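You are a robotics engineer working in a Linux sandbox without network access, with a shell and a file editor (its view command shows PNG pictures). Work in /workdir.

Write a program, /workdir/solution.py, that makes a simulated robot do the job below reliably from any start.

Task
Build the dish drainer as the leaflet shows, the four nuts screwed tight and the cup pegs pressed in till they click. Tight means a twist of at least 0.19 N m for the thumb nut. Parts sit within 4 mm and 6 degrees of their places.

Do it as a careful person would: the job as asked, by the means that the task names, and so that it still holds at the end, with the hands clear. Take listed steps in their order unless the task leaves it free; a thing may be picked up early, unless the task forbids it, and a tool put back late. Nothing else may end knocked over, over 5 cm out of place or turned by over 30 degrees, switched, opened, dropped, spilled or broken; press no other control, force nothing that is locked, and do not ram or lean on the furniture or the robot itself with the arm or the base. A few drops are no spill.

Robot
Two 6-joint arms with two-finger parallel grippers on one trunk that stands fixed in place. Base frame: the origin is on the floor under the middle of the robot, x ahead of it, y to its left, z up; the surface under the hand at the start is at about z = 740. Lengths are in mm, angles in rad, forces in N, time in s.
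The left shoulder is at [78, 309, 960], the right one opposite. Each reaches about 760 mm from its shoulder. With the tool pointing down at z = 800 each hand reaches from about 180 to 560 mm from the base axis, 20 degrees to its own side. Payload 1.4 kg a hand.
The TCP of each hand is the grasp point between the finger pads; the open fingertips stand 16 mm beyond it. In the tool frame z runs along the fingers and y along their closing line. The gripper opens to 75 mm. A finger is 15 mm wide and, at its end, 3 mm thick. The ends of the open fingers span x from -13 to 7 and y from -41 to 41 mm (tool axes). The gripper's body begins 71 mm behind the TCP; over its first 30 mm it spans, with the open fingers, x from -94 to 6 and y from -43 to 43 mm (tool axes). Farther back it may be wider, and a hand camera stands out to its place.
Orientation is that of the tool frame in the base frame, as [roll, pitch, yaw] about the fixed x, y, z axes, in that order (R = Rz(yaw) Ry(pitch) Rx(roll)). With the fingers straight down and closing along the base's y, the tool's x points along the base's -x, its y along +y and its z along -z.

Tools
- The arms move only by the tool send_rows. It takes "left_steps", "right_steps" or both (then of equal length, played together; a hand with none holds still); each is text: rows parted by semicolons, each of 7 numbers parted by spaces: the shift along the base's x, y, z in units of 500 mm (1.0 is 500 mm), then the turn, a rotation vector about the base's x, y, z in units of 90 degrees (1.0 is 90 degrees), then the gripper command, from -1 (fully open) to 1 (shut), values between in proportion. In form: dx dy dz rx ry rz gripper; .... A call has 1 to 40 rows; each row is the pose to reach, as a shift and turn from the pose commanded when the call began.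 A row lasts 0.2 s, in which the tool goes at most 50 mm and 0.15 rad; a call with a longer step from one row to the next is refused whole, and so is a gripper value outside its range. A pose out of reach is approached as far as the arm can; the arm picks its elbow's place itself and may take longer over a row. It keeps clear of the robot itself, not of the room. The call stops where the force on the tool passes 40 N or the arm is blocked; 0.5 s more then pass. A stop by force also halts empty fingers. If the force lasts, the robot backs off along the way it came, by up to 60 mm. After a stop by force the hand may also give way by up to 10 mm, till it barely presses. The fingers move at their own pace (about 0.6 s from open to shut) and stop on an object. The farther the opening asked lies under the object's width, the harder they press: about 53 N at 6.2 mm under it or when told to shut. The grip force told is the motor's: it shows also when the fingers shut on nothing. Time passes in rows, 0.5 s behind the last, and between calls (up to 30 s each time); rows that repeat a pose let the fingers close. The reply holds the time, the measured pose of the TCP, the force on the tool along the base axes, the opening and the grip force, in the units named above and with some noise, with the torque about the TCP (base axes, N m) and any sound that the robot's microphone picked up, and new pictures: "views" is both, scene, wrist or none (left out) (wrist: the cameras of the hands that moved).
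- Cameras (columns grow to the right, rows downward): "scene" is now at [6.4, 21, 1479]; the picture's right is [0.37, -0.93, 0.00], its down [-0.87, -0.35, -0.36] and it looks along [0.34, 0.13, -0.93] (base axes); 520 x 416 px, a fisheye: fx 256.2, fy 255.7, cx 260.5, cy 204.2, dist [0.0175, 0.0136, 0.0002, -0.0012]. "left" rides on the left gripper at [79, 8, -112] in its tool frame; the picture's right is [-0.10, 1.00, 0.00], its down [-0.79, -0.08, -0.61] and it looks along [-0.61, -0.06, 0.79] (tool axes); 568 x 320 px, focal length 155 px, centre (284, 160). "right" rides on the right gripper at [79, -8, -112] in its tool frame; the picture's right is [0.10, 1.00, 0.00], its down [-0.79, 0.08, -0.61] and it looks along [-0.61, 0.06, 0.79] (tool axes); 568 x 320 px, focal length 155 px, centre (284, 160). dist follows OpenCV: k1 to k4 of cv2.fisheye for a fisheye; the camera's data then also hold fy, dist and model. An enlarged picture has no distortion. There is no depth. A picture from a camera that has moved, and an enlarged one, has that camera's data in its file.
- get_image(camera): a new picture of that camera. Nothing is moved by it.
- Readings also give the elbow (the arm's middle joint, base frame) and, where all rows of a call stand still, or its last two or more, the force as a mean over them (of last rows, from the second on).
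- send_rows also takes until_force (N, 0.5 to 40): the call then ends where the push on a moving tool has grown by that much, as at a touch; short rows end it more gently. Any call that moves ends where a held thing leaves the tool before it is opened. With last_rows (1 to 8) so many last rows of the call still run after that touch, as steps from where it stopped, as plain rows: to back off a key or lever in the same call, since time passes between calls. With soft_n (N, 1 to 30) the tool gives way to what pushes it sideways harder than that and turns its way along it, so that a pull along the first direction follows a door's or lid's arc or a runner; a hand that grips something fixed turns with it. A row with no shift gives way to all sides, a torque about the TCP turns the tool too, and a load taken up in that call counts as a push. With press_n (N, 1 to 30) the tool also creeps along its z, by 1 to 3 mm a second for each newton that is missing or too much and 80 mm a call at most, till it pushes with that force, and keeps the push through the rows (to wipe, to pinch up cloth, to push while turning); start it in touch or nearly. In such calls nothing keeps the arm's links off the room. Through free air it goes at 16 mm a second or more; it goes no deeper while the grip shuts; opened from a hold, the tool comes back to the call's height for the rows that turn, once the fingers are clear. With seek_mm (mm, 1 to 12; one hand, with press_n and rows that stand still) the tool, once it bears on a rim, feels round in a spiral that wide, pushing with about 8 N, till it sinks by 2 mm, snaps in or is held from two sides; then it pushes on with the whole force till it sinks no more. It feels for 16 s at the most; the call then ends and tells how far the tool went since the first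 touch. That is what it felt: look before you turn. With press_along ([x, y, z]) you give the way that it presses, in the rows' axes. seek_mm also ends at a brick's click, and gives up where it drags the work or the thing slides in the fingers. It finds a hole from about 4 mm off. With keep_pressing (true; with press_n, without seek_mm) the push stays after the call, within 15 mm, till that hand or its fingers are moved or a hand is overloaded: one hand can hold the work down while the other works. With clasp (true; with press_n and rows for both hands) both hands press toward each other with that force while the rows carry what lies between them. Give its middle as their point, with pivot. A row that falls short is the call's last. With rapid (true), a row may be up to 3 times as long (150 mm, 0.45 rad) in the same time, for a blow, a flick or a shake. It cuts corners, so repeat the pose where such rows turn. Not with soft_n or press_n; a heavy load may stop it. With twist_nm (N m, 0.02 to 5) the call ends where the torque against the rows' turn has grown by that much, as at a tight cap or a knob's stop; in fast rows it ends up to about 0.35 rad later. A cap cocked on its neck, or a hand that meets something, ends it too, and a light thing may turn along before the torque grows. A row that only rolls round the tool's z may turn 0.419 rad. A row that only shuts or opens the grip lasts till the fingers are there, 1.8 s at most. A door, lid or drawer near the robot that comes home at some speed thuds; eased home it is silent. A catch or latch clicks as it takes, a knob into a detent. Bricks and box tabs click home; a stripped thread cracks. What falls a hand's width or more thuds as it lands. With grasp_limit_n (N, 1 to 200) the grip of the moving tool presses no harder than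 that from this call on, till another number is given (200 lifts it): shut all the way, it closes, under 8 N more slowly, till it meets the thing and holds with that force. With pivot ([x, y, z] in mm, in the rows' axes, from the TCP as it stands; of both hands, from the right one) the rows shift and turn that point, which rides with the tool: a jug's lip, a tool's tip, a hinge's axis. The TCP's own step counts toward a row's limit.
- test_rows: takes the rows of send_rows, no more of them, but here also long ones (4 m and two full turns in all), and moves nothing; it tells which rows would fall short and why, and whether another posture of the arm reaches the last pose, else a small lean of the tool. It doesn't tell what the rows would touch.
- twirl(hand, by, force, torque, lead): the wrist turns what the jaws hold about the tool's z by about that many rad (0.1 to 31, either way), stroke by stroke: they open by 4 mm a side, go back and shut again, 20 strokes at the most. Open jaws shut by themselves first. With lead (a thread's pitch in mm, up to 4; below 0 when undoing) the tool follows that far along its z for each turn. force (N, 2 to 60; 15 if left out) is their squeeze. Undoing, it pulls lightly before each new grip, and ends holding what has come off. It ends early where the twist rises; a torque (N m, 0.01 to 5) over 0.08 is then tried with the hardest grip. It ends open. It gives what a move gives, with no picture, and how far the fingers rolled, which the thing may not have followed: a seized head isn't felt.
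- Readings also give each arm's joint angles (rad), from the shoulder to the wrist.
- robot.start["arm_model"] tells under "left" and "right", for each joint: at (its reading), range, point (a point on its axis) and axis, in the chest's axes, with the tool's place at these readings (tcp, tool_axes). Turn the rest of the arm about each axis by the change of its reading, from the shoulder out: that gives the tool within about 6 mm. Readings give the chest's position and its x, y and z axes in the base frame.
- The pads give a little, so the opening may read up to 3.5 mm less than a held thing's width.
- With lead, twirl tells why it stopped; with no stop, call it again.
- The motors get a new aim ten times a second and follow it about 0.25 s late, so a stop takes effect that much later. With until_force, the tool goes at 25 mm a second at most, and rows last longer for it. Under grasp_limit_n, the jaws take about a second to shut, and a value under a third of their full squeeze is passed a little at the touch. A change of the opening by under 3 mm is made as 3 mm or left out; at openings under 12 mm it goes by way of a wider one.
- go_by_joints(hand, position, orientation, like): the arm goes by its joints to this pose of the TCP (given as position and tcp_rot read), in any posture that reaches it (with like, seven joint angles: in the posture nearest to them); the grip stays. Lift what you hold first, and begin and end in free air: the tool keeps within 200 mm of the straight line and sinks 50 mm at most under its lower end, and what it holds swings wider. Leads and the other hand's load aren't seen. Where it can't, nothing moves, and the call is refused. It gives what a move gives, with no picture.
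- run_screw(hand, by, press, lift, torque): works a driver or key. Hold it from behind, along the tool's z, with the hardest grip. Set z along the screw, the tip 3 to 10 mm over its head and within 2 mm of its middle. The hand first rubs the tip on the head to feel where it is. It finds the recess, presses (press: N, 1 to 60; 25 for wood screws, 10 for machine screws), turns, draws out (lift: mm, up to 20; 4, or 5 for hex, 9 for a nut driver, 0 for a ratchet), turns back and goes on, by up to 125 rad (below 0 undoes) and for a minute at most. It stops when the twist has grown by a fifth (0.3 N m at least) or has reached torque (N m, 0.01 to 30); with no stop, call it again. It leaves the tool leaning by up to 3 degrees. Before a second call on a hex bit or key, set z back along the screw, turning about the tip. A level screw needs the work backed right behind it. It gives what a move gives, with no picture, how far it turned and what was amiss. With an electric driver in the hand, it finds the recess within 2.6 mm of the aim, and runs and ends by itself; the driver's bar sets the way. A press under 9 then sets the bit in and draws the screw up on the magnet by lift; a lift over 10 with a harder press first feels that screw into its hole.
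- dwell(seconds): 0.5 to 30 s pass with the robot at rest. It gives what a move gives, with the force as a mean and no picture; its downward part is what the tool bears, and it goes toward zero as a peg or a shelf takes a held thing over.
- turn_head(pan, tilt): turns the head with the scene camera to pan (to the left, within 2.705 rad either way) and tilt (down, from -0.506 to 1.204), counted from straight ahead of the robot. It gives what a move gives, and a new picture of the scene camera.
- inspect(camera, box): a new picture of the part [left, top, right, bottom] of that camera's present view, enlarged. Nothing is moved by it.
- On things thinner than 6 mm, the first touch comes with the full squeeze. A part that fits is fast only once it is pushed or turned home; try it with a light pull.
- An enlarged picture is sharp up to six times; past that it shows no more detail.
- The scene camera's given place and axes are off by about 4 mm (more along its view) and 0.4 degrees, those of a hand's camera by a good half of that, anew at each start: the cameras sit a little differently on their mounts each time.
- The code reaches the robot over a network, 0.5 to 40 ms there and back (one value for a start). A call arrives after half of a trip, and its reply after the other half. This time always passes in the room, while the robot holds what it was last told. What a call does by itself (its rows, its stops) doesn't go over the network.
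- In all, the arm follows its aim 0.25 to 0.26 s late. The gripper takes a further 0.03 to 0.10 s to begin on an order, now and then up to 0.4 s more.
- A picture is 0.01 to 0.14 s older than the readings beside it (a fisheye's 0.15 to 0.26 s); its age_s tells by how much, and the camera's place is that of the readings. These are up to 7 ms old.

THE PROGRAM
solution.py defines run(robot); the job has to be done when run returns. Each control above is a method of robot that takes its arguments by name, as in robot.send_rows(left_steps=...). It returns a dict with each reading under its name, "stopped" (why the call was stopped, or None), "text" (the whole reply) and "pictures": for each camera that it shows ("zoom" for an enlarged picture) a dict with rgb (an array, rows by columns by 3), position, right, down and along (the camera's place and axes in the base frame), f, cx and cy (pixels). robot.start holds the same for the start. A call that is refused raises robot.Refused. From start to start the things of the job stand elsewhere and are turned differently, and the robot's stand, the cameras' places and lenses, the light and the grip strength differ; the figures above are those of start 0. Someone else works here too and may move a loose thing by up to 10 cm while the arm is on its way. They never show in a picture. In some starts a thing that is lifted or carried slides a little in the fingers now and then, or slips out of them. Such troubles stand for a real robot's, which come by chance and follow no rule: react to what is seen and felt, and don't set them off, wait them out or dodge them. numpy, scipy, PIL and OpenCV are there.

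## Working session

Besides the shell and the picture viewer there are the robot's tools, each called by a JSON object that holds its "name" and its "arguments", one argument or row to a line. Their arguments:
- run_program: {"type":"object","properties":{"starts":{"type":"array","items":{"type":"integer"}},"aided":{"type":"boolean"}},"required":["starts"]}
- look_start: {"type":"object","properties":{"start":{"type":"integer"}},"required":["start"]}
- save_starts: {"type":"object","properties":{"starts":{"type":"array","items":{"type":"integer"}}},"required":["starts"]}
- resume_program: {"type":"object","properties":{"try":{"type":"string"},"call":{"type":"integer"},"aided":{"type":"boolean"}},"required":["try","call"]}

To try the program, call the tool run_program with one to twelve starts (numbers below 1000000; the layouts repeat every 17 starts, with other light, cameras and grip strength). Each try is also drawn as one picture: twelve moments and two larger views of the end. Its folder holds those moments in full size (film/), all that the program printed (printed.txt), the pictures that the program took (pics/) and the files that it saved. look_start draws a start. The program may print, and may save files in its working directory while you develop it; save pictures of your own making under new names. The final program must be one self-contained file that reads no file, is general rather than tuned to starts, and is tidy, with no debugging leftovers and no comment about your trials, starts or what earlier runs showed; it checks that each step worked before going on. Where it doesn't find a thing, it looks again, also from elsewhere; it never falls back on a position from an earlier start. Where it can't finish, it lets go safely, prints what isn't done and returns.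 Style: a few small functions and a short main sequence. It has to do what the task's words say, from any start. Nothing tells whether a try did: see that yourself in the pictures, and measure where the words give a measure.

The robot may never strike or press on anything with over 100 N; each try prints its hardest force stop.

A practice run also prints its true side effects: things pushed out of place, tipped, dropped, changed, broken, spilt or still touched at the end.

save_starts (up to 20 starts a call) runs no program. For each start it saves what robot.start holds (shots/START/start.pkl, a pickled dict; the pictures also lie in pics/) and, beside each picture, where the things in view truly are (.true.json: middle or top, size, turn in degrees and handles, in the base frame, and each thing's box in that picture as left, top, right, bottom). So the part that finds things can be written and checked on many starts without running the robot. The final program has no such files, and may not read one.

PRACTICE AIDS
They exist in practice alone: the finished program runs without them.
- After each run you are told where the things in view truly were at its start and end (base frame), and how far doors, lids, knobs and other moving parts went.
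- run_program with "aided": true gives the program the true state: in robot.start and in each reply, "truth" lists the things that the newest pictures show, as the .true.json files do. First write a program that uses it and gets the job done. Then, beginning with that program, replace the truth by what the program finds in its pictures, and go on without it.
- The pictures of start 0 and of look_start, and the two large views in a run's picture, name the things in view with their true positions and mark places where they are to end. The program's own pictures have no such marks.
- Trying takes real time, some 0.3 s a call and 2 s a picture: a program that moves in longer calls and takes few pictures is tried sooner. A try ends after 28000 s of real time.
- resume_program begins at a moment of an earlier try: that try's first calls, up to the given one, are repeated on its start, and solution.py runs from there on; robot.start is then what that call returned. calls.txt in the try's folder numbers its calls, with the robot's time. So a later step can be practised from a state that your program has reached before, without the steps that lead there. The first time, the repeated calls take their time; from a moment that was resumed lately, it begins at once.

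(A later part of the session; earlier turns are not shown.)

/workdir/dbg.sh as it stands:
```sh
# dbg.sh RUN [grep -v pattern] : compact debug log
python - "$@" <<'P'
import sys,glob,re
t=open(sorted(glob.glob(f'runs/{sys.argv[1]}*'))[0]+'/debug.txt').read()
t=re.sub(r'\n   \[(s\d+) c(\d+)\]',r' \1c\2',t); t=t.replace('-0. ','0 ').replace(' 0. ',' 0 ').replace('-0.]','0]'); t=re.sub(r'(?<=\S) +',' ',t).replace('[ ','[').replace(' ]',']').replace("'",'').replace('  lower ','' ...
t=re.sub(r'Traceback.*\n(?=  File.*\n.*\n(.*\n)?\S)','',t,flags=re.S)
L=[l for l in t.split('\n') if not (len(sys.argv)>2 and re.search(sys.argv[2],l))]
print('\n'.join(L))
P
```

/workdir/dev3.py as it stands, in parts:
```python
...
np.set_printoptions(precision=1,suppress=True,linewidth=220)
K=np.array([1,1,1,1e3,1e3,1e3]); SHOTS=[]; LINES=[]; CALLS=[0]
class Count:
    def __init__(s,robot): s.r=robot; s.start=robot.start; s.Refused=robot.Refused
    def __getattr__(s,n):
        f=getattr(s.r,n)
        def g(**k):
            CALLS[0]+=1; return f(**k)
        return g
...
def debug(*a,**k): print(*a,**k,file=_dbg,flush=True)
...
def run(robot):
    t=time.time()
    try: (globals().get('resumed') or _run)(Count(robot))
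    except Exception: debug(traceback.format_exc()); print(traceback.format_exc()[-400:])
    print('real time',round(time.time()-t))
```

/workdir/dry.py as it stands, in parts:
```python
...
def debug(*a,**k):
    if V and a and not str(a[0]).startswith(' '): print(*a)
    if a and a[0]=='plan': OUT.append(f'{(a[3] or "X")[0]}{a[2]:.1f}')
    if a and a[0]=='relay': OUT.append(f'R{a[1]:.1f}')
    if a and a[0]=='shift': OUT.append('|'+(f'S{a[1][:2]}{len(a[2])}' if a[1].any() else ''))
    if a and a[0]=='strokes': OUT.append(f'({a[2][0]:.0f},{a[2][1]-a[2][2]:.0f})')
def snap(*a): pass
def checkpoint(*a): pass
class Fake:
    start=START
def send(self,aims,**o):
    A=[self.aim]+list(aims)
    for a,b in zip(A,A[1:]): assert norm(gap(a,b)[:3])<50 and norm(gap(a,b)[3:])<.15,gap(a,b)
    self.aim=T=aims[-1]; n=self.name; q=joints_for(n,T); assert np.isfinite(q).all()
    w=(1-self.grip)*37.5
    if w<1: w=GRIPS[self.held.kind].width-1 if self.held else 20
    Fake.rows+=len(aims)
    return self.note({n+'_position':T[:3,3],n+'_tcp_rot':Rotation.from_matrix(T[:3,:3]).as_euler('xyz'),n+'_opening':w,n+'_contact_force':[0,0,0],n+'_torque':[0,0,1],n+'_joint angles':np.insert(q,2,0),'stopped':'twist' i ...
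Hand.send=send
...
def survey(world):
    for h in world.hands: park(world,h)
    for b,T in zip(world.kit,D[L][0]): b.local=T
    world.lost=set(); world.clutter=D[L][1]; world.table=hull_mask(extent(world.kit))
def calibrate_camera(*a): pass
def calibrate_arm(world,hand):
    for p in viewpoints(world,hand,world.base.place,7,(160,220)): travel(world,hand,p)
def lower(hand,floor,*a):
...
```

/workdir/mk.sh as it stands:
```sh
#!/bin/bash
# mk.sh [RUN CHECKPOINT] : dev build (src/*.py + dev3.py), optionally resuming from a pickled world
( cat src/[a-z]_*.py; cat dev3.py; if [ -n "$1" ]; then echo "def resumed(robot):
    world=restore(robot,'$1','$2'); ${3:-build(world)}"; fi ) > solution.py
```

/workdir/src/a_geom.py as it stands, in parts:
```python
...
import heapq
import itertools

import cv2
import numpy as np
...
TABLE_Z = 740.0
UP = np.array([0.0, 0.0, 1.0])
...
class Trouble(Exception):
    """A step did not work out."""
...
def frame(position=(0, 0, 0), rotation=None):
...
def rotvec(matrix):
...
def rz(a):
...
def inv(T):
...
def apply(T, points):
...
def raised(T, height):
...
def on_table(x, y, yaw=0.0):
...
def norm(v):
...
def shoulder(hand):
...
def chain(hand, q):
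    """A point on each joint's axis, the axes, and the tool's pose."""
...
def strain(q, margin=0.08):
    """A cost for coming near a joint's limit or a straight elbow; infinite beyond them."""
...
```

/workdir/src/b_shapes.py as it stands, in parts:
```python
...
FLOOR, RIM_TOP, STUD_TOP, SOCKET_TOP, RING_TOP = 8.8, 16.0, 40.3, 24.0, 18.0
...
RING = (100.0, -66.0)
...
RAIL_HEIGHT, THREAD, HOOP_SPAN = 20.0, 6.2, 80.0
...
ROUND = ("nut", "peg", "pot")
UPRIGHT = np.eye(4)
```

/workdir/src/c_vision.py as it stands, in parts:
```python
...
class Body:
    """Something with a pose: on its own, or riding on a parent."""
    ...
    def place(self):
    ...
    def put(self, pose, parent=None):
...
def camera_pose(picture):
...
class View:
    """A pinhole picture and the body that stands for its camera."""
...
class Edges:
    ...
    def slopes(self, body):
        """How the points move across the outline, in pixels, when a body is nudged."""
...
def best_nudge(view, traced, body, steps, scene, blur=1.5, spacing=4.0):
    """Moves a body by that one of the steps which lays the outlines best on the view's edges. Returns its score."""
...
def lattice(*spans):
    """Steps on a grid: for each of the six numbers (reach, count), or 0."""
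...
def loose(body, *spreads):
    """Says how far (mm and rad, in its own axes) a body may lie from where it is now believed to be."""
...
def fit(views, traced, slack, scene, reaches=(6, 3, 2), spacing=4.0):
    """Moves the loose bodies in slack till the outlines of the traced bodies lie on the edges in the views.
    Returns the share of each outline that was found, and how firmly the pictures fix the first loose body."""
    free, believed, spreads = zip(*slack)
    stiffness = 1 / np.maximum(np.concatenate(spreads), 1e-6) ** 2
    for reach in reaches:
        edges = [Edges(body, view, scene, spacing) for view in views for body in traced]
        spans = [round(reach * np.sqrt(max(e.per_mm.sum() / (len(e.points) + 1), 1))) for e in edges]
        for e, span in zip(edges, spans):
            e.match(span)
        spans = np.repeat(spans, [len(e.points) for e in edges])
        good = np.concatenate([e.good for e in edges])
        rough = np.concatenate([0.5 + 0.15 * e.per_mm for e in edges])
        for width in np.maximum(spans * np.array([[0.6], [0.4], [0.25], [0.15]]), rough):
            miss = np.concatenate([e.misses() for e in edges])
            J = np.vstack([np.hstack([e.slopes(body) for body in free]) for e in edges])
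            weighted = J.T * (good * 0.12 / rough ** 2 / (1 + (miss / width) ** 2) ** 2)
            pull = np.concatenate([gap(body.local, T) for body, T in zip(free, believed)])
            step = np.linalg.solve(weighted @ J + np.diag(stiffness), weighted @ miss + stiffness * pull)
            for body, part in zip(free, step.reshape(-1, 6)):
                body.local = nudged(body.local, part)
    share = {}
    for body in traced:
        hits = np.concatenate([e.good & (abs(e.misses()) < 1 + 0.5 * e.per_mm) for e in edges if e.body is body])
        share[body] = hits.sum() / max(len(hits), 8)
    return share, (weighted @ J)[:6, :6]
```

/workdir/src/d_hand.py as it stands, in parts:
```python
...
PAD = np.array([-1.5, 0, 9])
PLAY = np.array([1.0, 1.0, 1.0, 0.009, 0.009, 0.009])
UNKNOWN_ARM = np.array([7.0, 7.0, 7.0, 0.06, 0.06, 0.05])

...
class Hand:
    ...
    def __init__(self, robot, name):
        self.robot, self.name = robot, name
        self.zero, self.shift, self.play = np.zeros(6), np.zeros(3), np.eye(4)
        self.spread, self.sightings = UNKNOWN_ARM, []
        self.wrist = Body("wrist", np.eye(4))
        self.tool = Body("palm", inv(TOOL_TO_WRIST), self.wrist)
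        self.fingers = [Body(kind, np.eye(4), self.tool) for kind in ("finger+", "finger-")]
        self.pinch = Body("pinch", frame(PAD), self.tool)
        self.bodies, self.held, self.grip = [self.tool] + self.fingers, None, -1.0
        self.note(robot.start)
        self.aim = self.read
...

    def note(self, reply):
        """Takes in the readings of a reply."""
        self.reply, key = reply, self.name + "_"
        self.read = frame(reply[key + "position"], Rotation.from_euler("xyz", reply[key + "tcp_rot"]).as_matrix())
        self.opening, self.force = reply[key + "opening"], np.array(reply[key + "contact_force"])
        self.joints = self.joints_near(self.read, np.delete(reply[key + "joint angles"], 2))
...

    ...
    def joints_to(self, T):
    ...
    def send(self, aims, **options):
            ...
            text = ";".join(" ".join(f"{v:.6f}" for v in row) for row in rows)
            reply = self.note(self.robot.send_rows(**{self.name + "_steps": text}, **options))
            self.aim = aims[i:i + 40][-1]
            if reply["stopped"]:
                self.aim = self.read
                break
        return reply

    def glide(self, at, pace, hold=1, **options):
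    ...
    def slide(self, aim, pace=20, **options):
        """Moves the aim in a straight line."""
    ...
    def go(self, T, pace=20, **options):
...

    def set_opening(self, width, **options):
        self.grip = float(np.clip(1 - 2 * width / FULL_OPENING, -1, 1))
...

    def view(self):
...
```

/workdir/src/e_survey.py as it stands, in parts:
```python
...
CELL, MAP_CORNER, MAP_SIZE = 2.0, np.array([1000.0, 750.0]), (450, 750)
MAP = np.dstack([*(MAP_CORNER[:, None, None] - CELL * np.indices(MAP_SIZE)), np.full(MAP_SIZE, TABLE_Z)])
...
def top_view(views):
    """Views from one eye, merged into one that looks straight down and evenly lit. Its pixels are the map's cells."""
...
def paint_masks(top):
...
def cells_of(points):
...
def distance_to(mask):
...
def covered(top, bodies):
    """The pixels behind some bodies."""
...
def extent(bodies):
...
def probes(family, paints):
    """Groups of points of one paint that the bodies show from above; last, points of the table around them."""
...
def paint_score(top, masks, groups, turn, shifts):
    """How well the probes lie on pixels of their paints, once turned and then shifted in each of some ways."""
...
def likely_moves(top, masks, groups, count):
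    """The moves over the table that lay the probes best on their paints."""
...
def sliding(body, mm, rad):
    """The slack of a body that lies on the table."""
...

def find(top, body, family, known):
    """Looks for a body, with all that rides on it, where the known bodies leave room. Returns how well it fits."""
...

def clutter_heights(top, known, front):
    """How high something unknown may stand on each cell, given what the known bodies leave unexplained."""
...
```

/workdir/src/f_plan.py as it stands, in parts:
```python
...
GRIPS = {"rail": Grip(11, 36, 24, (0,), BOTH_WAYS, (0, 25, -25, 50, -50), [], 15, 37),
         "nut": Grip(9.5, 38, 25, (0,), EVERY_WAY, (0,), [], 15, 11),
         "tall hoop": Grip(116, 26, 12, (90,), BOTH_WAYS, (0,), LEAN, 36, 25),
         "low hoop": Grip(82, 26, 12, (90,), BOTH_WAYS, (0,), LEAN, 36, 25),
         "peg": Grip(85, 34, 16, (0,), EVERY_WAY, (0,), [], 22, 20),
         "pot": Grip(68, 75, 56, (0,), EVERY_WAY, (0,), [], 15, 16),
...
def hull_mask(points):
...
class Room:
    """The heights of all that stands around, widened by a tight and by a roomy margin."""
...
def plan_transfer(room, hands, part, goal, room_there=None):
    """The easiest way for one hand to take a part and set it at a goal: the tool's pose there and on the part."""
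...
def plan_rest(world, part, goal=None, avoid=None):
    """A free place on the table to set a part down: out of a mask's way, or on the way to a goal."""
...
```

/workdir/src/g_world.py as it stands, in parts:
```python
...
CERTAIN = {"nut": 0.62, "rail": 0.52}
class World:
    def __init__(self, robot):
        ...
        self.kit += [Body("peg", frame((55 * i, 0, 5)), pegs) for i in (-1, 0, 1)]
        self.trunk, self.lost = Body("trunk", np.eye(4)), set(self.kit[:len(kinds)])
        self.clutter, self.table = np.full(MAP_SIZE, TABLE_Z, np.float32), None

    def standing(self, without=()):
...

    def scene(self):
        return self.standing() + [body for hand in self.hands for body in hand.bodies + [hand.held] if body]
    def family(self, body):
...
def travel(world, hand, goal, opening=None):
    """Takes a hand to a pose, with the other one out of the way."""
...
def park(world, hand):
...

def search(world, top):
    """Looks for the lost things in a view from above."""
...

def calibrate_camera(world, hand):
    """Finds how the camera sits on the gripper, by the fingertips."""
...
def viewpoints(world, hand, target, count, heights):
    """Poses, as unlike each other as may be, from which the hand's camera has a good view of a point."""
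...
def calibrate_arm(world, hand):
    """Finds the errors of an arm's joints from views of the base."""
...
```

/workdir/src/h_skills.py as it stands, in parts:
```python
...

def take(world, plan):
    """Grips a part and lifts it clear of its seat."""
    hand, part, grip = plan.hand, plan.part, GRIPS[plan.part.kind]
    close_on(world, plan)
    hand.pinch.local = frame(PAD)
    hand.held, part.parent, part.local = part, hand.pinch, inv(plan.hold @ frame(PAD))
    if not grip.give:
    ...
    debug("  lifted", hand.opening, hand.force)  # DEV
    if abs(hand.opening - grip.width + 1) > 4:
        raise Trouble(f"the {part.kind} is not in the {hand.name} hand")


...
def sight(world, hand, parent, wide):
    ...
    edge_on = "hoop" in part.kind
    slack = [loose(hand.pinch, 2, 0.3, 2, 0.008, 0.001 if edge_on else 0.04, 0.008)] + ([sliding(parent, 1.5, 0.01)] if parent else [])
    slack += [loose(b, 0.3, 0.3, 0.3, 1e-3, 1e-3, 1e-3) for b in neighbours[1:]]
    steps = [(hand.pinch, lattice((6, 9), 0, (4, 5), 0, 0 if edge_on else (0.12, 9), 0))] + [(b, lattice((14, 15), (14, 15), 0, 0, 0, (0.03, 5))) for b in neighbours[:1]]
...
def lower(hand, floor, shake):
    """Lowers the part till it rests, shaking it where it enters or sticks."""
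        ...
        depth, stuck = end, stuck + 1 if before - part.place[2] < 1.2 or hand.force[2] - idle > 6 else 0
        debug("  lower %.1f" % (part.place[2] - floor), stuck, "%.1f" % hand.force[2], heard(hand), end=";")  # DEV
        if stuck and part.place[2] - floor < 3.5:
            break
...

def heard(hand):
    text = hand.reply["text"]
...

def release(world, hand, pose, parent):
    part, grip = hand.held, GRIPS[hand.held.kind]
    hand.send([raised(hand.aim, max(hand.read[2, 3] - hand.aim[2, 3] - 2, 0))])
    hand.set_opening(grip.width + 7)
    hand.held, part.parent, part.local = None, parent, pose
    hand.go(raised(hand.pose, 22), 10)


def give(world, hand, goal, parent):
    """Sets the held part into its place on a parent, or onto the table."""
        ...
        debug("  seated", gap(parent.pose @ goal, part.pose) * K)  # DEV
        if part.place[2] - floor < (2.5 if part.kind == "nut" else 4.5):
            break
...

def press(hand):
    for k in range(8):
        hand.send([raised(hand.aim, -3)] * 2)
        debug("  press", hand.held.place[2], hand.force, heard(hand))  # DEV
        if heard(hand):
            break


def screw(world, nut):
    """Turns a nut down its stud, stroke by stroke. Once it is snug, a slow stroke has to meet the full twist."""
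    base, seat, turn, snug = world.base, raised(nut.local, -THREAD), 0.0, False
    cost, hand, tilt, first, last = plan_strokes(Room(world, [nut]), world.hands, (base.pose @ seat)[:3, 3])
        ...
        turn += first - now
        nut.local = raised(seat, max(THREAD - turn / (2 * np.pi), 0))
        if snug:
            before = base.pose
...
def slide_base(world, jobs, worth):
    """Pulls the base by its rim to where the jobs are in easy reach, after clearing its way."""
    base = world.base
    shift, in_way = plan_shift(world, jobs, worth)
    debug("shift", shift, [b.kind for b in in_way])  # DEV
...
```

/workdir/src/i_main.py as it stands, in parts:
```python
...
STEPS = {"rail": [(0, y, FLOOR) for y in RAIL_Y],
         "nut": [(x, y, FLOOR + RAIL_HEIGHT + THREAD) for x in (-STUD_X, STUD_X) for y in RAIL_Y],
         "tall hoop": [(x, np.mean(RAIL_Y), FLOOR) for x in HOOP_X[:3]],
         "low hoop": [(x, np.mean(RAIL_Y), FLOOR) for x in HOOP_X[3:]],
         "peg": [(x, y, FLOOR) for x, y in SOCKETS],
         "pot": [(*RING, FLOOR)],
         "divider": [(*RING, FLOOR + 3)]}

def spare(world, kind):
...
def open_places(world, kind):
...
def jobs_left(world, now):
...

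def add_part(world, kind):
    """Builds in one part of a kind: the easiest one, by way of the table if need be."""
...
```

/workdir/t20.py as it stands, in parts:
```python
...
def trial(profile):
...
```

View /workdir/v/a.png

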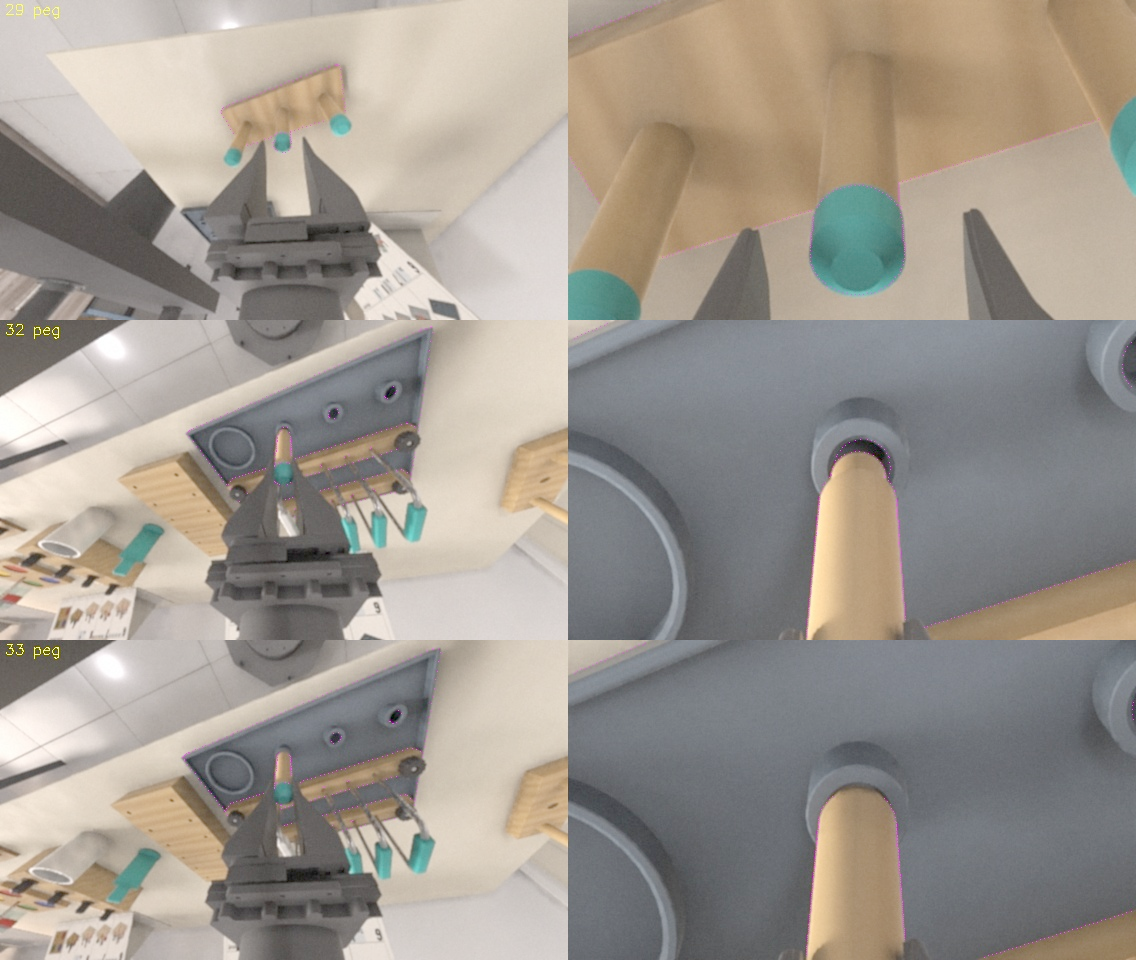

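```bash
cd /workdir && python - <<'P'
s=open('src/c_vision.py').read()
s=s.replace('''    Returns the share of each outline that was found, and how firmly the pictures fix the first loose body."""
    free, believed, spreads = zip(*slack)
    stiffness = 1 / np.maximum(np.concatenate(spreads), 1e-6) ** 2
''','''    Each outline may also be a little too wide or narrow. Returns the share of each that was found,
    and how firmly the pictures fix the first loose body."""
    free, believed, spreads = zip(*slack)
    stiffness = 1 / np.maximum(np.concatenate([*spreads, [0.25] * len(traced)]), 1e-6) ** 2
''')
s=s.replace('''            J = np.vstack([np.hstack([e.slopes(body) for body in free]) for e in edges])
''','''            J = np.vstack([np.column_stack([e.slopes(b) for b in free] + [e.per_mm * (e.body is b) for b in traced])
                           for e in edges])
''')
s=s.replace("for body, T in zip(free, believed)])","for body, T in zip(free, believed)] + [np.zeros(len(traced))])")
s=s.replace("zip(free, step.reshape(-1, 6))","zip(free, step[:-len(traced)].reshape(-1, 6))")
open('src/c_vision.py','w').write(s)
s=open('src/d_hand.py').read()
s=s.replace('''UNKNOWN_ARM = ''','''JOINT_STIFFNESS = np.array([80e3, 80e3, 80e3, 10e3, 10e3, 10e3])
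UNKNOWN_ARM = ''',1)
s=s.replace('''    def set_opening(''','''    def push(self, force):
        """Bends the soft joints so that the pads push with that force, and with no other."""
        points, axes, T = chain(self.name, self.joints)
        torques = np.cross(axes, apply(T, PAD) - points) @ force
        return self.slide(chain(self.name, self.joints + torques / JOINT_STIFFNESS)[2], 6, hold=2)

    def set_opening(''')
open('src/d_hand.py','w').write(s)
s=open('src/h_skills.py').read()
s=s.replace('''    slack = [loose(hand.pinch, 2, 0.3, 2, 0.008, 0.001 if edge_on else 0.04, 0.008)] + ([sliding(parent, 1.5, 0.01)] if parent else [])
''','''    slack = [(hand.pinch, frame(PAD), [1.5, 0.3, 1.5, 0.008, 0.001 if edge_on else 0.04, 0.008])]
    slack += [sliding(parent, 1.5, 0.01)] if parent else []
''')
s=s.replace('''(2.5 if part.kind == "nut" else 4.5)''','''{"nut": 2.5, "peg": 8}.get(part.kind, 4.5)''')
s=s.replace("        if stuck and part.place[2] - floor < 3.5:","        if stuck and part.place[2] - floor < (7 if part.kind == \"peg\" else 3.5):")
a=s.index('def press(hand)'); b=s.index('def screw(')
s=s[:a]+'''def press(hand):
    for newtons in (6, 10, 14, 18, 22, 26, 30, 34):
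        hand.push(-newtons * UP)
        debug("  press", newtons, "%.1f" % (hand.held.place[2] - TABLE_Z - FLOOR), hand.force, rotvec(hand.held.pose) * 1e3, heard(hand))  # DEV
        if heard(hand):
            debug(hand.reply["text"])  # DEV
            break
    hand.push(-2 * UP)


'''+s[b:]
open('src/h_skills.py','w').write(s)
s=open('dev3.py').read()
s=s.replace("            CALLS[0]+=1; return f(**k)","""            CALLS[0]+=1; r=f(**k)
            for t in r.get('truth') or []: TRUTH[t['name'],tuple(np.round(np.array(t['centre'][:2])/25))]=(CALLS[0],t)
            if r.get('stopped') and 'twist_nm' not in k: debug('STOPPED',r['stopped'])
            if n=='send_rows' and heard_text(r): debug('HEARD',heard_text(r))
            return r""")
s=s.replace("class Count:","TRUTH={}\ndef heard_text(r):\n    return [l for l in r['text'].split('\\n') if any(w in l.lower() for w in ('sound','click','thud','crack','heard'))]\nclass Count:")
s=s.replace("    print('real time'","    debug('TILTS',[(t['name'],t['centre'],t['tilt']) for c,t in TRUTH.values() if c>CALLS[0]-40 and t.get('tilt')])\n    print('real time'")
open('dev3.py','w').write(s)
P
./mk.sh 037 peg
```

```text
(no output)
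```

{"name": "resume_program", "arguments": {
  "try": "037_start12",
  "call": 1208,
  "aided": true
}}

```text
start 12: the program ran to its end; ended at 2911 s after 313 calls; force stops 17, the hardest at 50 N; side effects: none; picture: runs/038_start12/film.png
truly, at the start (base frame, mm): drainer base middle [474.0, -48.0, 761.0], turned -89.0 degrees; drainer rail middle [389.0, 154.0, 750.0], turned -2.0 degrees; drainer rail middle [478.0, 240.0, 750.0], turned 1.0 degrees; tall hoop middle [512.0, -276.0, 806.0], turned -1.0 degrees; tall hoop middle [470.0, -275.0, 806.0], turned -1.0 degrees; tall hoop middle [428.0, -274.0, 806.0], turned -1.0 degrees; low hoop middle [386.0, -273.0, 788.0], turned -1.0 degrees; low hoop middle [344.0, -272.0, 788.0], turned -1.0 degrees; low hoop middle [302.0, -272.0, 788.0], turned -1.0 degrees; cutlery pot middle [351.0, -498.0, 780.0], turned 178.0 degrees; pot divider middle [429.0, -431.0, 790.0], turned 34.0 degrees; thumb nut middle [298.0, -28.0, 747.0], turned -130.0 degrees; thumb nut middle [320.0, 307.0, 747.0], turned 162.0 degrees; thumb nut middle [324.0, -83.0, 747.0], turned 24.0 degrees; thumb nut middle [275.0, -171.0, 747.0], turned 178.0 degrees; cup peg middle [458.0, 313.0, 795.0], turned -76.0 degrees
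truly, at the end (base frame, mm): drainer base middle [359.0, -29.0, 761.0], turned -89.0 degrees; drainer rail middle [357.0, -30.0, 759.0], turned -89.0 degrees; drainer rail middle [437.0, -29.0, 759.0], turned -89.0 degrees; tall hoop middle [397.0, -9.0, 810.0], turned -89.0 degrees; tall hoop middle [397.0, 22.0, 810.0], turned -90.0 degrees; tall hoop middle [396.0, 56.0, 810.0], turned -89.0 degrees; low hoop middle [398.0, -112.0, 792.0], turned -89.0 degrees; low hoop middle [398.0, -79.0, 793.0], turned -89.0 degrees; low hoop middle [397.0, -45.0, 793.0], turned -90.0 degrees; cutlery pot middle [294.0, -131.0, 789.0], turned 104.0 degrees; pot divider middle [294.0, -132.0, 803.0], turned 90.0 degrees; thumb nut middle [359.0, -154.0, 776.0], turned -174.0 degrees; thumb nut middle [436.0, 97.0, 776.0], turned 46.0 degrees; thumb nut middle [439.0, -153.0, 776.0], turned -109.0 degrees; thumb nut middle [356.0, 96.0, 776.0], turned 88.0 degrees; cup peg middle [291.0, 16.0, 800.0], turned -79.0 degrees
real time 282
```

```bash
cd /workdir && bash dbg.sh 038 '^ *look|miss|lifted|^shift .0. 0 0|CHECKPOINT.*[a-z] ' | sed 's/ stroke//g; s/ False//g; s/ lower//g' | cut -c1-260 | head -70
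```

```text
CHECKPOINT peg3 1208
plan peg 0.0 left [520.6 340. 745.] [20. -66. 8.8]
  grip peg 16.5 [4.1 -0.1 0.6] [0.2 0.7 0.8 0.9 -1.6 -16.1]
15.4 0 0.3 ; 12.4 0 1.7 ; 10.5 0 3.9 ; 7.1 0 1.7 ; 5.9 1 7.5 ;
  seated [0.1 -0.6 6.8 -4.3 -2.8 3.5]
HEARD [heard: snap]
  press 6 -0.3 [-1.3 1. 14.2] [-2.9 2.4 -214.8] 
  press 10 -8.9 [2.8 -2. 30.4] [4.1 32.6 -202.8] 
  press 14 -24.4 [3.3 -2.9 33.4] [8.5 64.1 -181.7] 
STOPPED stopped in row 6 (left hand): the force on the tool passed its limit at 43 N (the readings are from after the stop); the commanded pose is now the measured one
  press 18 -32.4 [5.6 -5.1 6.5] [-15.9 65.7 -170.9] 
STOPPED stopped in row 14 (left hand): the force on the tool passed its limit at 47 N (the readings are from after the stop); the commanded pose is now the measured one
  press 22 -48.1 [-0.4 0.3 13.2] [-3. 72.7 -165.2] 
STOPPED stopped in row 11 (left hand): the force on the tool passed its limit at 46 N (the readings are from after the stop); the commanded pose is now the measured one
  press 26 -48.5 [1.9 -1.2 15.7] [-7.4 71.3 -164.1] 
STOPPED stopped in row 11 (left hand): the force on the tool passed its limit at 46 N (the readings are from after the stop); the commanded pose is now the measured one
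  press 30 -48.6 [-0.6 1.3 14.9] [-10.9 68.7 -160.] 
STOPPED stopped in row 12 (left hand): the force on the tool passed its limit at 48 N (the readings are from after the stop); the commanded pose is now the measured one
  press 34 -48.8 [-0.5 1.9 14.] [-15.5 65.3 -159.9] 
CHECKPOINT peg2 1264
plan peg 0.0 left [461.9 325.8 745.] [-45. -66. 8.8]
  grip peg 16.5 [0.9 0.5 0] [0.5 0.7 -1.5 -20.7 8.4 2.]
17.1 1 9.0 ; 16.9 2 10.2 ; 16.8 3 10.8 ; 16.9 4 10.1 ; 16.8 5 8.6 ; 16.6 6 9.4 ;
  seated [7.2 5.4 18.2 20.8 -18.4 -5.8]
14.9 0 0.0 ; 12.1 0 2.1 ; 10.8 0 4.2 ; 8.1 0 4.8 ; 6.2 1 6.2 ;
  seated [0.2 0 6.9 0.3 -5.3 4.9]
HEARD [heard: snap]
  press 6 -1.8 [-0.7 -1.1 25.2] [15.8 -1.6 -1539.8] 
  press 10 -15.4 [1.4 -4.5 29.7] [54.5 18.2 -1542.] 
STOPPED stopped in row 6 (left hand): the force on the tool passed its limit at 40 N (the readings are from after the stop); the commanded pose is now the measured one
  press 14 -21.1 [-0.1 -3. 13.6] [81.7 -3.8 -1548.] 
STOPPED stopped in row 8 (left hand): the force on the tool passed its limit at 42 N (the readings are from after the stop); the commanded pose is now the measured one
  press 18 -24.0 [-0.8 -1. 9.6] [99. -5.1 -1557.4] 
STOPPED stopped in row 11 (left hand): the force on the tool passed its limit at 45 N (the readings are from after the stop); the commanded pose is now the measured one
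  press 22 -33.4 [-0.1 0.5 13.5] [107. -2.5 -1559.5] 
STOPPED stopped in row 10 (left hand): the force on the tool passed its limit at 50 N (the readings are from after the stop); the commanded pose is now the measured one
  press 26 -33.4 [0.3 -0.1 13.7] [109.3 -3.4 -1559.6] 
STOPPED stopped in row 10 (left hand): the force on the tool passed its limit at 46 N (the readings are from after the stop); the commanded pose is now the measured one
  press 30 -33.6 [-1.3 0.4 16.4] [110.5 -8.1 -1557.7] 
STOPPED stopped in row 10 (left hand): the force on the tool passed its limit at 46 N (the readings are from after the stop); the commanded pose is now the measured one
  press 34 -33.7 [-0.9 -0.4 17.] [115.8 -10.7 -1555.9] 
CHECKPOINT peg1 1356
plan peg 0.22951817177407563 left [567.4 349.6 745.] [-110. -66. 8.8]
  grip peg 16.5 [-1. 0.1 1.3] [-0.3 -0.1 -0.1 15. 13.8 0.9]
16.6 0 4.9 ; 16.1 1 8.0 ; 12.9 0 0.6 ; 10.6 0 1.6 ; 7.6 0 3.2 ; 5.4 1 7.0 ;
  seated [-0.3 0.1 6.4 3.6 -6.3 -3.9]
HEARD [heard: snap]
  press 6 -1.5 [-0.2 -3.6 21.9] [6. 9.8 -1552.9] 
  press 10 -7.5 [2. -7.7 31.4] [47.3 62.1 -1563.4] 
STOPPED stopped in row 4 (left hand): the force on the tool passed its limit at 43 N (the readings are from after the stop); the commanded pose is now the measured one
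  press 14 -3.7 [0.2 -5.6 10.6] [84.3 71. -1579.6] 
STOPPED stopped in row 11 (left hand): the force on the tool passed its limit at 45 N (the readings are from after the stop); the commanded pose is now the measured one
  press 18 -4.0 [1. -4.9 9.1] [102.7 89.1 -1588.3] 
STOPPED stopped in row 12 (left hand): the force on the tool passed its limit at 45 N (the readings are from after the stop); the commanded pose is now the measured one
  press 22 -3.6 [-0.9 -1.9 7.5] [125.1 104.4 -1598.9] 
STOPPED stopped in row 13 (left hand): the force on the tool passed its limit at 44 N (the readings are from after the stop); the commanded pose is now the measured one
  press 26 -3.2 [0.3 -3.5 10.3] [147.6 118. -1610.6] 
STOPPED stopped in row 14 (left hand): the force on the tool passed its limit at 45 N (the readings are from after the stop); the commanded pose is now the measured one
  press 30 -2.8 [-1.7 -3.3 12.4] [176.6 137.9 -1621.5] 
STOPPED stopped in row 15 (left hand): the force on the tool passed its limit at 45 N (the readings are from after the stop); the commanded pose is now the measured one
  press 34 -2.0 [1.2 -7.6 11.2] [208. 158.7 -1636.] 
CHECKPOINT pot1 1425
plan pot 0.0 right [356.7 -492. 740.] [100. -66. 8.8]
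  grip pot 55.4 [-0.5 0.8 0.1] [-0.2 -0.8 0.3 -2.9 -0.8 1.9]
12.9 0 -0.7 ; 9.7 0 0.3 ; 6.5 0 -1.4 ; 2.1 0 2.0 ; 1.7 1 9.3 ;
  seated [-0.7 0.3 1.9 6.7 8.5 0.3]
CHECKPOINT divider1 1470
plan divider 0.0 right [433.7 -422.9 740.] [100. -66. 11.8]
  grip divider 11.9 [1.5 0.3 -0.5] [-0.2 -1.4 -0.1 -0.1 -4.5 2.6]
79.2 0 -1.0 ; 75.8 0 0.5 ; 70.0 0 0.5 ; 64.6 0 0.8 ; 59.3 0 1.0 ; 53.3 0 0.7 ; 47.3 0 1.0 ; 41.3 0 0.8 ; 35.5 0 1.3 ; 29.9 0 1.4 ; 24.3 0 1.6 ; 18.4 0 0.9 ; 12.8 0 3.3 ; 6.4 0 1.6 ; 1.2 0 4.5 ; 0.0 1 13.2 ;
```

View /workdir/runs/038_start12/film.png

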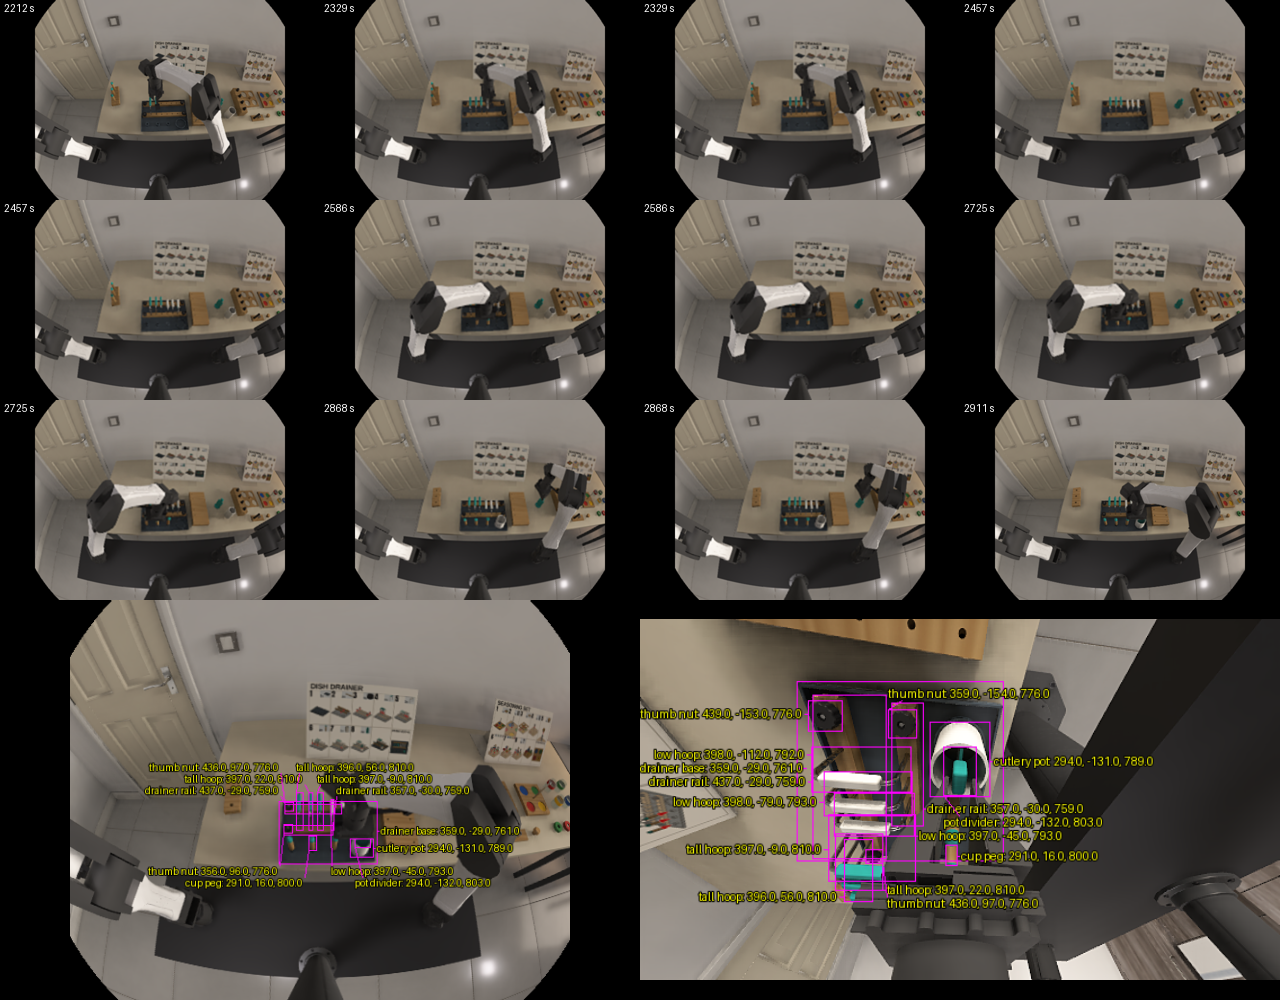

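```bash
cd /workdir; tail -2 runs/038_start12/debug.txt | cut -c1-700; ls runs/038_start12/film
```

```text
   [s45 c1521]
TILTS [('low hoop', [398.0, -79.0, 793.0], 2), ('low hoop', [397.0, -45.0, 793.0], 1), ('cup peg', [291.0, 16.0, 800.0], 2), ('tall hoop', [397.0, -9.0, 810.0], 4), ('low hoop', [398.0, -112.0, 792.0], 4)]
00_2212s.png
01_2329s.png
02_2329s.png
03_2457s.png
04_2457s.png
05_2586s.png
06_2586s.png
07_2725s.png
08_2725s.png
09_2868s.png
10_2868s.png
11_2911s.png
```

```bash
cd /workdir && python - <<'P'
s=open('src/d_hand.py').read()
s=s.replace("np.array([80e3, 80e3, 80e3, 10e3, 10e3, 10e3])","np.array([400e3, 400e3, 400e3, 10e3, 10e3, 10e3])")
s=s.replace("self.bodies, self.held, self.grip = [self.tool] + self.fingers, None, -1.0","self.bodies, self.held, self.grip, self.snapped = [self.tool] + self.fingers, None, -1.0, False")
s=s.replace('''        self.reply, key = reply, self.name + "_"
''','''        self.reply, key = reply, self.name + "_"
        self.snapped |= bool(re.search("heard:.*(snap|click)", reply["text"]))
''')
s=s.replace('''            self.aim = aims[i:i + 40][-1]
            if reply["stopped"]:
                self.aim = self.read
                break
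        return reply
''','''            self.aim = self.read if reply["stopped"] else aims[i:i + 40][-1]
            if self.held and self.opening < GRIPS[self.held.kind].width - 5:
                raise Trouble(f"the {self.held.kind} is not in the {self.name} hand")
            if reply["stopped"]:
                break
        return reply
''')
open('src/d_hand.py','w').write(s)
s=open('src/a_geom.py').read()
s=s.replace("import itertools\n","import itertools\nimport re\n")
open('src/a_geom.py','w').write(s)

s=open('src/h_skills.py').read()
a=s.index('def press(hand)'); b=s.index('def screw(')
s=s[:a]+'''def press(hand):
    """Pushes the held peg down, harder and harder, till it clicks."""
    for newtons in range(8, 33, 3):
        if not hand.snapped:
            hand.push(-newtons * UP)
            debug("  press", newtons, "%.1f" % (hand.held.place[2] - TABLE_Z - FLOOR), hand.force, hand.snapped)  # DEV
    hand.push(-2 * UP)
    if not hand.snapped:
        raise Trouble("a peg does not click")


'''+s[b:]
a=s.index('def heard(hand)'); b=s.index('def release(')
s=s[:a]+s[b:]
s=s.replace(', heard(hand), end=',', end=')
s=s.replace('''    hand.pinch.local = frame(PAD)
''','''    hand.pinch.local, hand.snapped = frame(PAD), False
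''')
s=s.replace('''    if abs(hand.opening - grip.width + 1) > 4:
        raise Trouble(f"the {part.kind} is not in the {hand.name} hand")
''','''    if hand.opening > grip.width + 3:
        raise Trouble(f"the {part.kind} sits askew in the {hand.name} hand")
''')
s=s.replace('''    hand.set_opening(grip.width + 7)
    hand.held, part.parent, part.local = None, parent, pose
''','''    hand.held, part.parent, part.local = None, parent, pose
    hand.set_opening(grip.width + 7)
''')
open('src/h_skills.py','w').write(s)

s=open('src/e_survey.py').read()
a=s.index('def find('); b=s.index('def clutter_heights')
s=s[:a]+'''def find(top, body, family, known, anywhere):
    """Looks for a body, with all that rides on it, where the known bodies leave room: anywhere, or only where
    it was. Returns how well it fits."""
    hidden = distance_to(covered(top, known)) < 3
    masks = {paint: np.where(hidden, 0.6, mask) for paint, mask in paint_masks(top).items()}
    trials, scene = [(0.0, body.local)], known + family
    start = body.local = on_table(0, 0) @ UPRIGHT if anywhere else body.local
    groups = probes(family, masks)
    yaws = {"base": (0, 180), "divider": (0, 36, 72, 108, 144)}.get(body.kind, (0,))
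    for move, yaw in itertools.product(likely_moves(top, masks, groups, 6), yaws) if anywhere else [(np.eye(4), 0)]:
        body.local = move @ start @ frame(rotation=rz(np.radians(yaw)))
        turn = 0 if body.kind in ROUND else (0.06, 7)
        best_nudge(top, family, body, lattice((12, 9), (12, 9), 0, 0, 0, turn), scene, spacing=3)
        share, _ = fit([top], family, [sliding(body, 8, 0.3)], scene, (3, 2, 2), 2)
        done = body.local @ inv(start)
        score = paint_score(top, masks, groups, done[:3, :3], done[None, :3, 3])[0]
        trials.append((score * np.mean(list(share.values())), body.local))
    quality, body.local = max(trials, key=lambda trial: trial[0])
    return quality


'''+s[b:]
open('src/e_survey.py','w').write(s)

s=open('src/g_world.py').read()
a=s.index('def search('); b=s.index('def calibrate_camera')
s=s[:a]+'''def search(world, top, bodies, anywhere=True):
    """Looks for some things in a view from above. Those that it does not show are lost."""
    for body in bodies:
        world.lost.add(body)
        quality = find(top, body, world.family(body), world.scene(), anywhere)
        debug("find" if anywhere else "check", body.kind, round(quality, 2), body.place)  # DEV
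        if quality > CERTAIN.get(body.kind, 0.35):
            world.lost.remove(body)


def survey(world):
    """Finds all that stands on the table with the head's camera."""
    for hand in world.hands:
        park(world, hand)
    world.robot.turn_head(pan=0.0, tilt=1.0)
    boxes = [[left, top, left + 110, top + 110] for top in (100, 200) for left in (55, 155, 255, 355)]
    pictures = [world.robot.inspect(camera="scene", box=box)["pictures"]["zoom"] for box in boxes]
    top = top_view([View(picture, Body("camera", camera_pose(picture))) for picture in pictures])
    in_view = distance_to(covered(top, [world.trunk])) > 12
    search(world, top, [b for b in world.standing()[:-1] if b.parent is None and in_view[cells_of(b.place)]], False)
    search(world, top, world.missing())
    things = world.standing()[:-1]
    if not things:
        raise Trouble("nothing of the kit is to be seen")
    world.table = world.table | hull_mask(extent(things))
    world.clutter = clutter_heights(top, world.scene(), MAP[world.table][:, 0].min())
    snap([top], things, world, "survey")  # DEV


def search_by_hand(world):
    """Looks for the lost things with the hands' cameras, first where the robot hides the table from its head."""
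    for x, y in itertools.product((210, 400, 600), (-100, 100, -330, 330)):
        hand = world.hands[y < 0]
        if world.lost and not hand.held:
            for pose in viewpoints(world, hand, np.array([x, y, TABLE_Z]), 1, (150, 200)):
                travel(world, hand, pose)
                top = top_view([hand.view()])
                search(world, top, world.missing())
                snap([top], world.standing()[:-1], world, "hand")  # DEV


'''+s[b:]
s=s.replace("np.float32), None\n","np.float32), np.zeros(MAP_SIZE, bool)\n")
s=s.replace('''    def scene(self):''','''    def missing(self):
        return [body for body in self.kit if body in self.lost]

    def scene(self):''')
s=s.replace('''    base = world.base
    for pose in viewpoints''','''    base, hand.sightings = world.base, []
    for pose in viewpoints''')
open('src/g_world.py','w').write(s)

s=open('src/i_main.py').read()
s=s.replace("(*RING, FLOOR + 3)","(*RING, FLOOR + 4)")
a=s.index('def add_part(')
s=s[:a]+'''def choose_places(world, kind, parts):
    """The places to fill next: the farthest from the parts first, so that nothing is in the way later."""
    places, side = open_places(world, kind), shoulder("left" if parts[0].place[1] > 0 else "right")
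    return places if kind == "nut" else [max(places, key=lambda place: norm(apply(world.base.pose, place) - side))]


def add_part(world, kind):
    """Builds in one part of a kind: the easiest one, by way of the table if need be."""
    base, parts = world.base, spare(world, kind)
    if not parts:
        raise Trouble(f"no {kind} is to be found")
    rooms = {part: Room(world, [part]) for part in parts}
    pairs = itertools.product(parts, map(frame, choose_places(world, kind, parts)))
    plan, goal = min(((plan_transfer(rooms[part], world.hands, part, base.pose @ goal), goal) for part, goal in pairs),
                     key=lambda option: option[0].cost)
    debug("plan", kind, plan.cost, plan.hand and plan.hand.name, plan.part.place, goal[:3, 3])  # DEV
    cost, first, spot = plan_rest(world, plan.part, base.pose @ goal) if plan.cost > 3 and not plan.part.parent else (np.inf, 0, 0)
    if cost < plan.cost:
        debug("relay", cost, spot[:3, 3])  # DEV
        carry(world, first, spot, None)
    elif np.isfinite(plan.cost):
        carry(world, plan, goal, base)
    else:
        raise Trouble(f"no hand can bring a {kind} to its place")


def build(world):
    """Goes through the leaflet's steps from wherever the work stands."""
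    for hand in world.hands:
        if hand.held:
            give(world, hand, *hand.errand)
    for kind in STEPS:
        if open_places(world, kind):
            checkpoint(world, kind)  # DEV
            slide_base(world, jobs_left(world, kind), 2)
        while open_places(world, kind) or world.untight:
            checkpoint(world, f"{kind}{len(open_places(world, kind))}{'s' * len(world.untight)}")  # DEV
            if world.untight and kind != "rail":
                screw(world, world.untight[0])
                world.untight.pop(0)
            else:
                add_part(world, kind)


def get_ready(world):
    """Frees the hands from where they are, takes stock of the table and makes sure of the arms."""
    for hand in world.hands:
        back_off(world, hand)
    survey(world)
    if world.base in world.lost:
        raise Trouble("the base is not to be seen")
    for hand in world.hands:
        if len(hand.sightings) < 4:
            calibrate_camera(world, hand)
            calibrate_arm(world, hand)
    search_by_hand(world)


def attempt(*steps):
    """Runs some steps till one fails. Tells whether all worked."""
    try:
        for step in steps:
            step()
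        return True
    except Trouble as trouble:
        print("Setback:", trouble)
        debug("SETBACK", trouble, [f.name for f in traceback.extract_tb(trouble.__traceback__)][1:], CALLS[0])  # DEV
        return False


def run(robot, world=None):
    world = world or World(robot)
    for _ in range(4):
        if attempt(lambda: get_ready(world), lambda: build(world)):
            break
    for hand in world.hands:
        attempt(lambda: back_off(world, hand), lambda: park(world, hand))
    print("Not done:", [kind for kind in STEPS for _ in open_places(world, kind)], len(world.untight))
'''
open('src/i_main.py','w').write(s)

s=open('src/h_skills.py').read()
s=s.replace('''def press(hand):''','''def carry(world, plan, goal, parent):
    plan.hand.errand = goal, parent
    take(world, plan)
    give(world, plan.hand, goal, parent)


def back_off(world, hand):
    """After a setback: notes what has slipped, lets go of what is not being carried, and lifts the hand."""
    part = hand.held
    if part and hand.opening < GRIPS[part.kind].width - 5:
        hand.held = None
        part.put(part.pose)
        world.lost.add(part)
    hand.send([hand.read])
    if not hand.held and hand.grip > 0.9:
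        hand.set_opening(hand.opening + 8)
    for height in (40, 25, 10):
        if hand.pose[2, 3] < TABLE_Z + 150 and np.isfinite(strain(hand.joints_to(raised(hand.pose, height)), 0.02)):
            return hand.go(raised(hand.pose, height), 8)


def press(hand):''')
s=s.replace('''        take(world, plan)
        give(world, plan.hand, spot, None)
''','''        carry(world, plan, spot, None)
''')
s=s.replace('''    hand.set_opening(grip.width + 7)
''','''    world.untight += [part] * (part.kind == "nut" and parent is not None)
    hand.set_opening(grip.width + 7)
''')
s=s.replace("base, seat, turn, snug = world.base, raised(nut.local, -THREAD), 0.0, False","base, seat, turn, snug = world.base, frame((*nut.local[:2, 3], FLOOR + RAIL_HEIGHT)), 0.0, False")
s=s.replace("        nut.local = raised(seat, max(THREAD - turn / (2 * np.pi), 0))\n","        nut.local = raised(seat, max(nut.local[2, 3] - seat[2, 3] - (first - now) / (2 * np.pi), 0))\n")
open('src/h_skills.py','w').write(s)
s=open('src/g_world.py').read()
s=s.replace("        self.trunk, self.lost = Body(\"trunk\", np.eye(4)), set(self.kit[:len(kinds)])","        self.trunk, self.lost, self.untight = Body(\"trunk\", np.eye(4)), set(self.kit[:len(kinds)]), []")
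open('src/g_world.py','w').write(s)
s=open('src/d_hand.py').read()
s=s.replace("        self.spread, self.sightings = UNKNOWN_ARM, []","        self.sightings, self.errand = [], None")
s=s.replace('''            reply = self.note(self.robot.send_rows(**{self.name + "_steps": text}, **options))
''','''            try:
                reply = self.note(self.robot.send_rows(**{self.name + "_steps": text}, **options))
            except self.robot.Refused as refusal:
                raise Trouble(f"a move was refused: {refusal}")
''')
open('src/d_hand.py','w').write(s)
s=open('dev3.py').read()
s=s.replace("for t in r.get('truth') or []: TRUTH","for t in r.get('truth') or []: TRUTH")
s=s.replace("    ims=[]","    ims=[]")
open('dev3.py','w').write(s)
s=open('dry.py').read()
s=s.replace("def calibrate_camera(*a): pass","CALLS=[0]\ndef calibrate_camera(*a): pass")
s=s.replace("    for p in viewpoints(world","    hand.sightings=[0]*7\n    for p in viewpoints(world")
s=s.replace("    for h in world.hands: park(world,h)\n","    for h in world.hands: park(world,h)\n    if world.table.any(): raise SystemError('again')\n")
s=s.replace("'text':'sound click'","'text':'heard: snap'").replace("class Fake:\n","class Fake:\n    Refused=KeyError\n")
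s=s.replace("    if a and a[0]=='plan'","    if a and a[0]=='SETBACK': OUT.append(f'{a[1]} {a[2]}')\n    if a and a[0]=='plan'")
s=s.replace("def snap(*a): pass","def snap(*a): pass\n_p=print\ndef print(*a,**k):\n    if a[0] not in ('Setback:','Not done:'): _p(*a,**k)")
open('dry.py','w').write(s)
P
sed -i 's/${3:-build(world)}/${3:-_run(robot,world)}/' mk.sh; python dry.py 12 0
```

```text
12 10s 786s |S[-130.   10.]3 l0.3 l0.0 | l0.0 (0,156) r0.7 (0,156) r1.5 (0,132) r1.7 (0,132) | r0.3 r0.1 r0.3 | r1.5 r0.0 r0.0 | l0.0 l0.0 l0.3 | r0.0 | r0.0
0 10s 807s |S[-130.  -30.]2 l0.4 l0.1 | l0.0 (0,156) l0.0 (0,156) r0.8 (0,96) r1.6 (0,120) | r0.1 r0.0 r0.0 | r1.5 r0.0 r0.0 | l0.0 l0.0 l0.0 | r0.0 | r1.0
```

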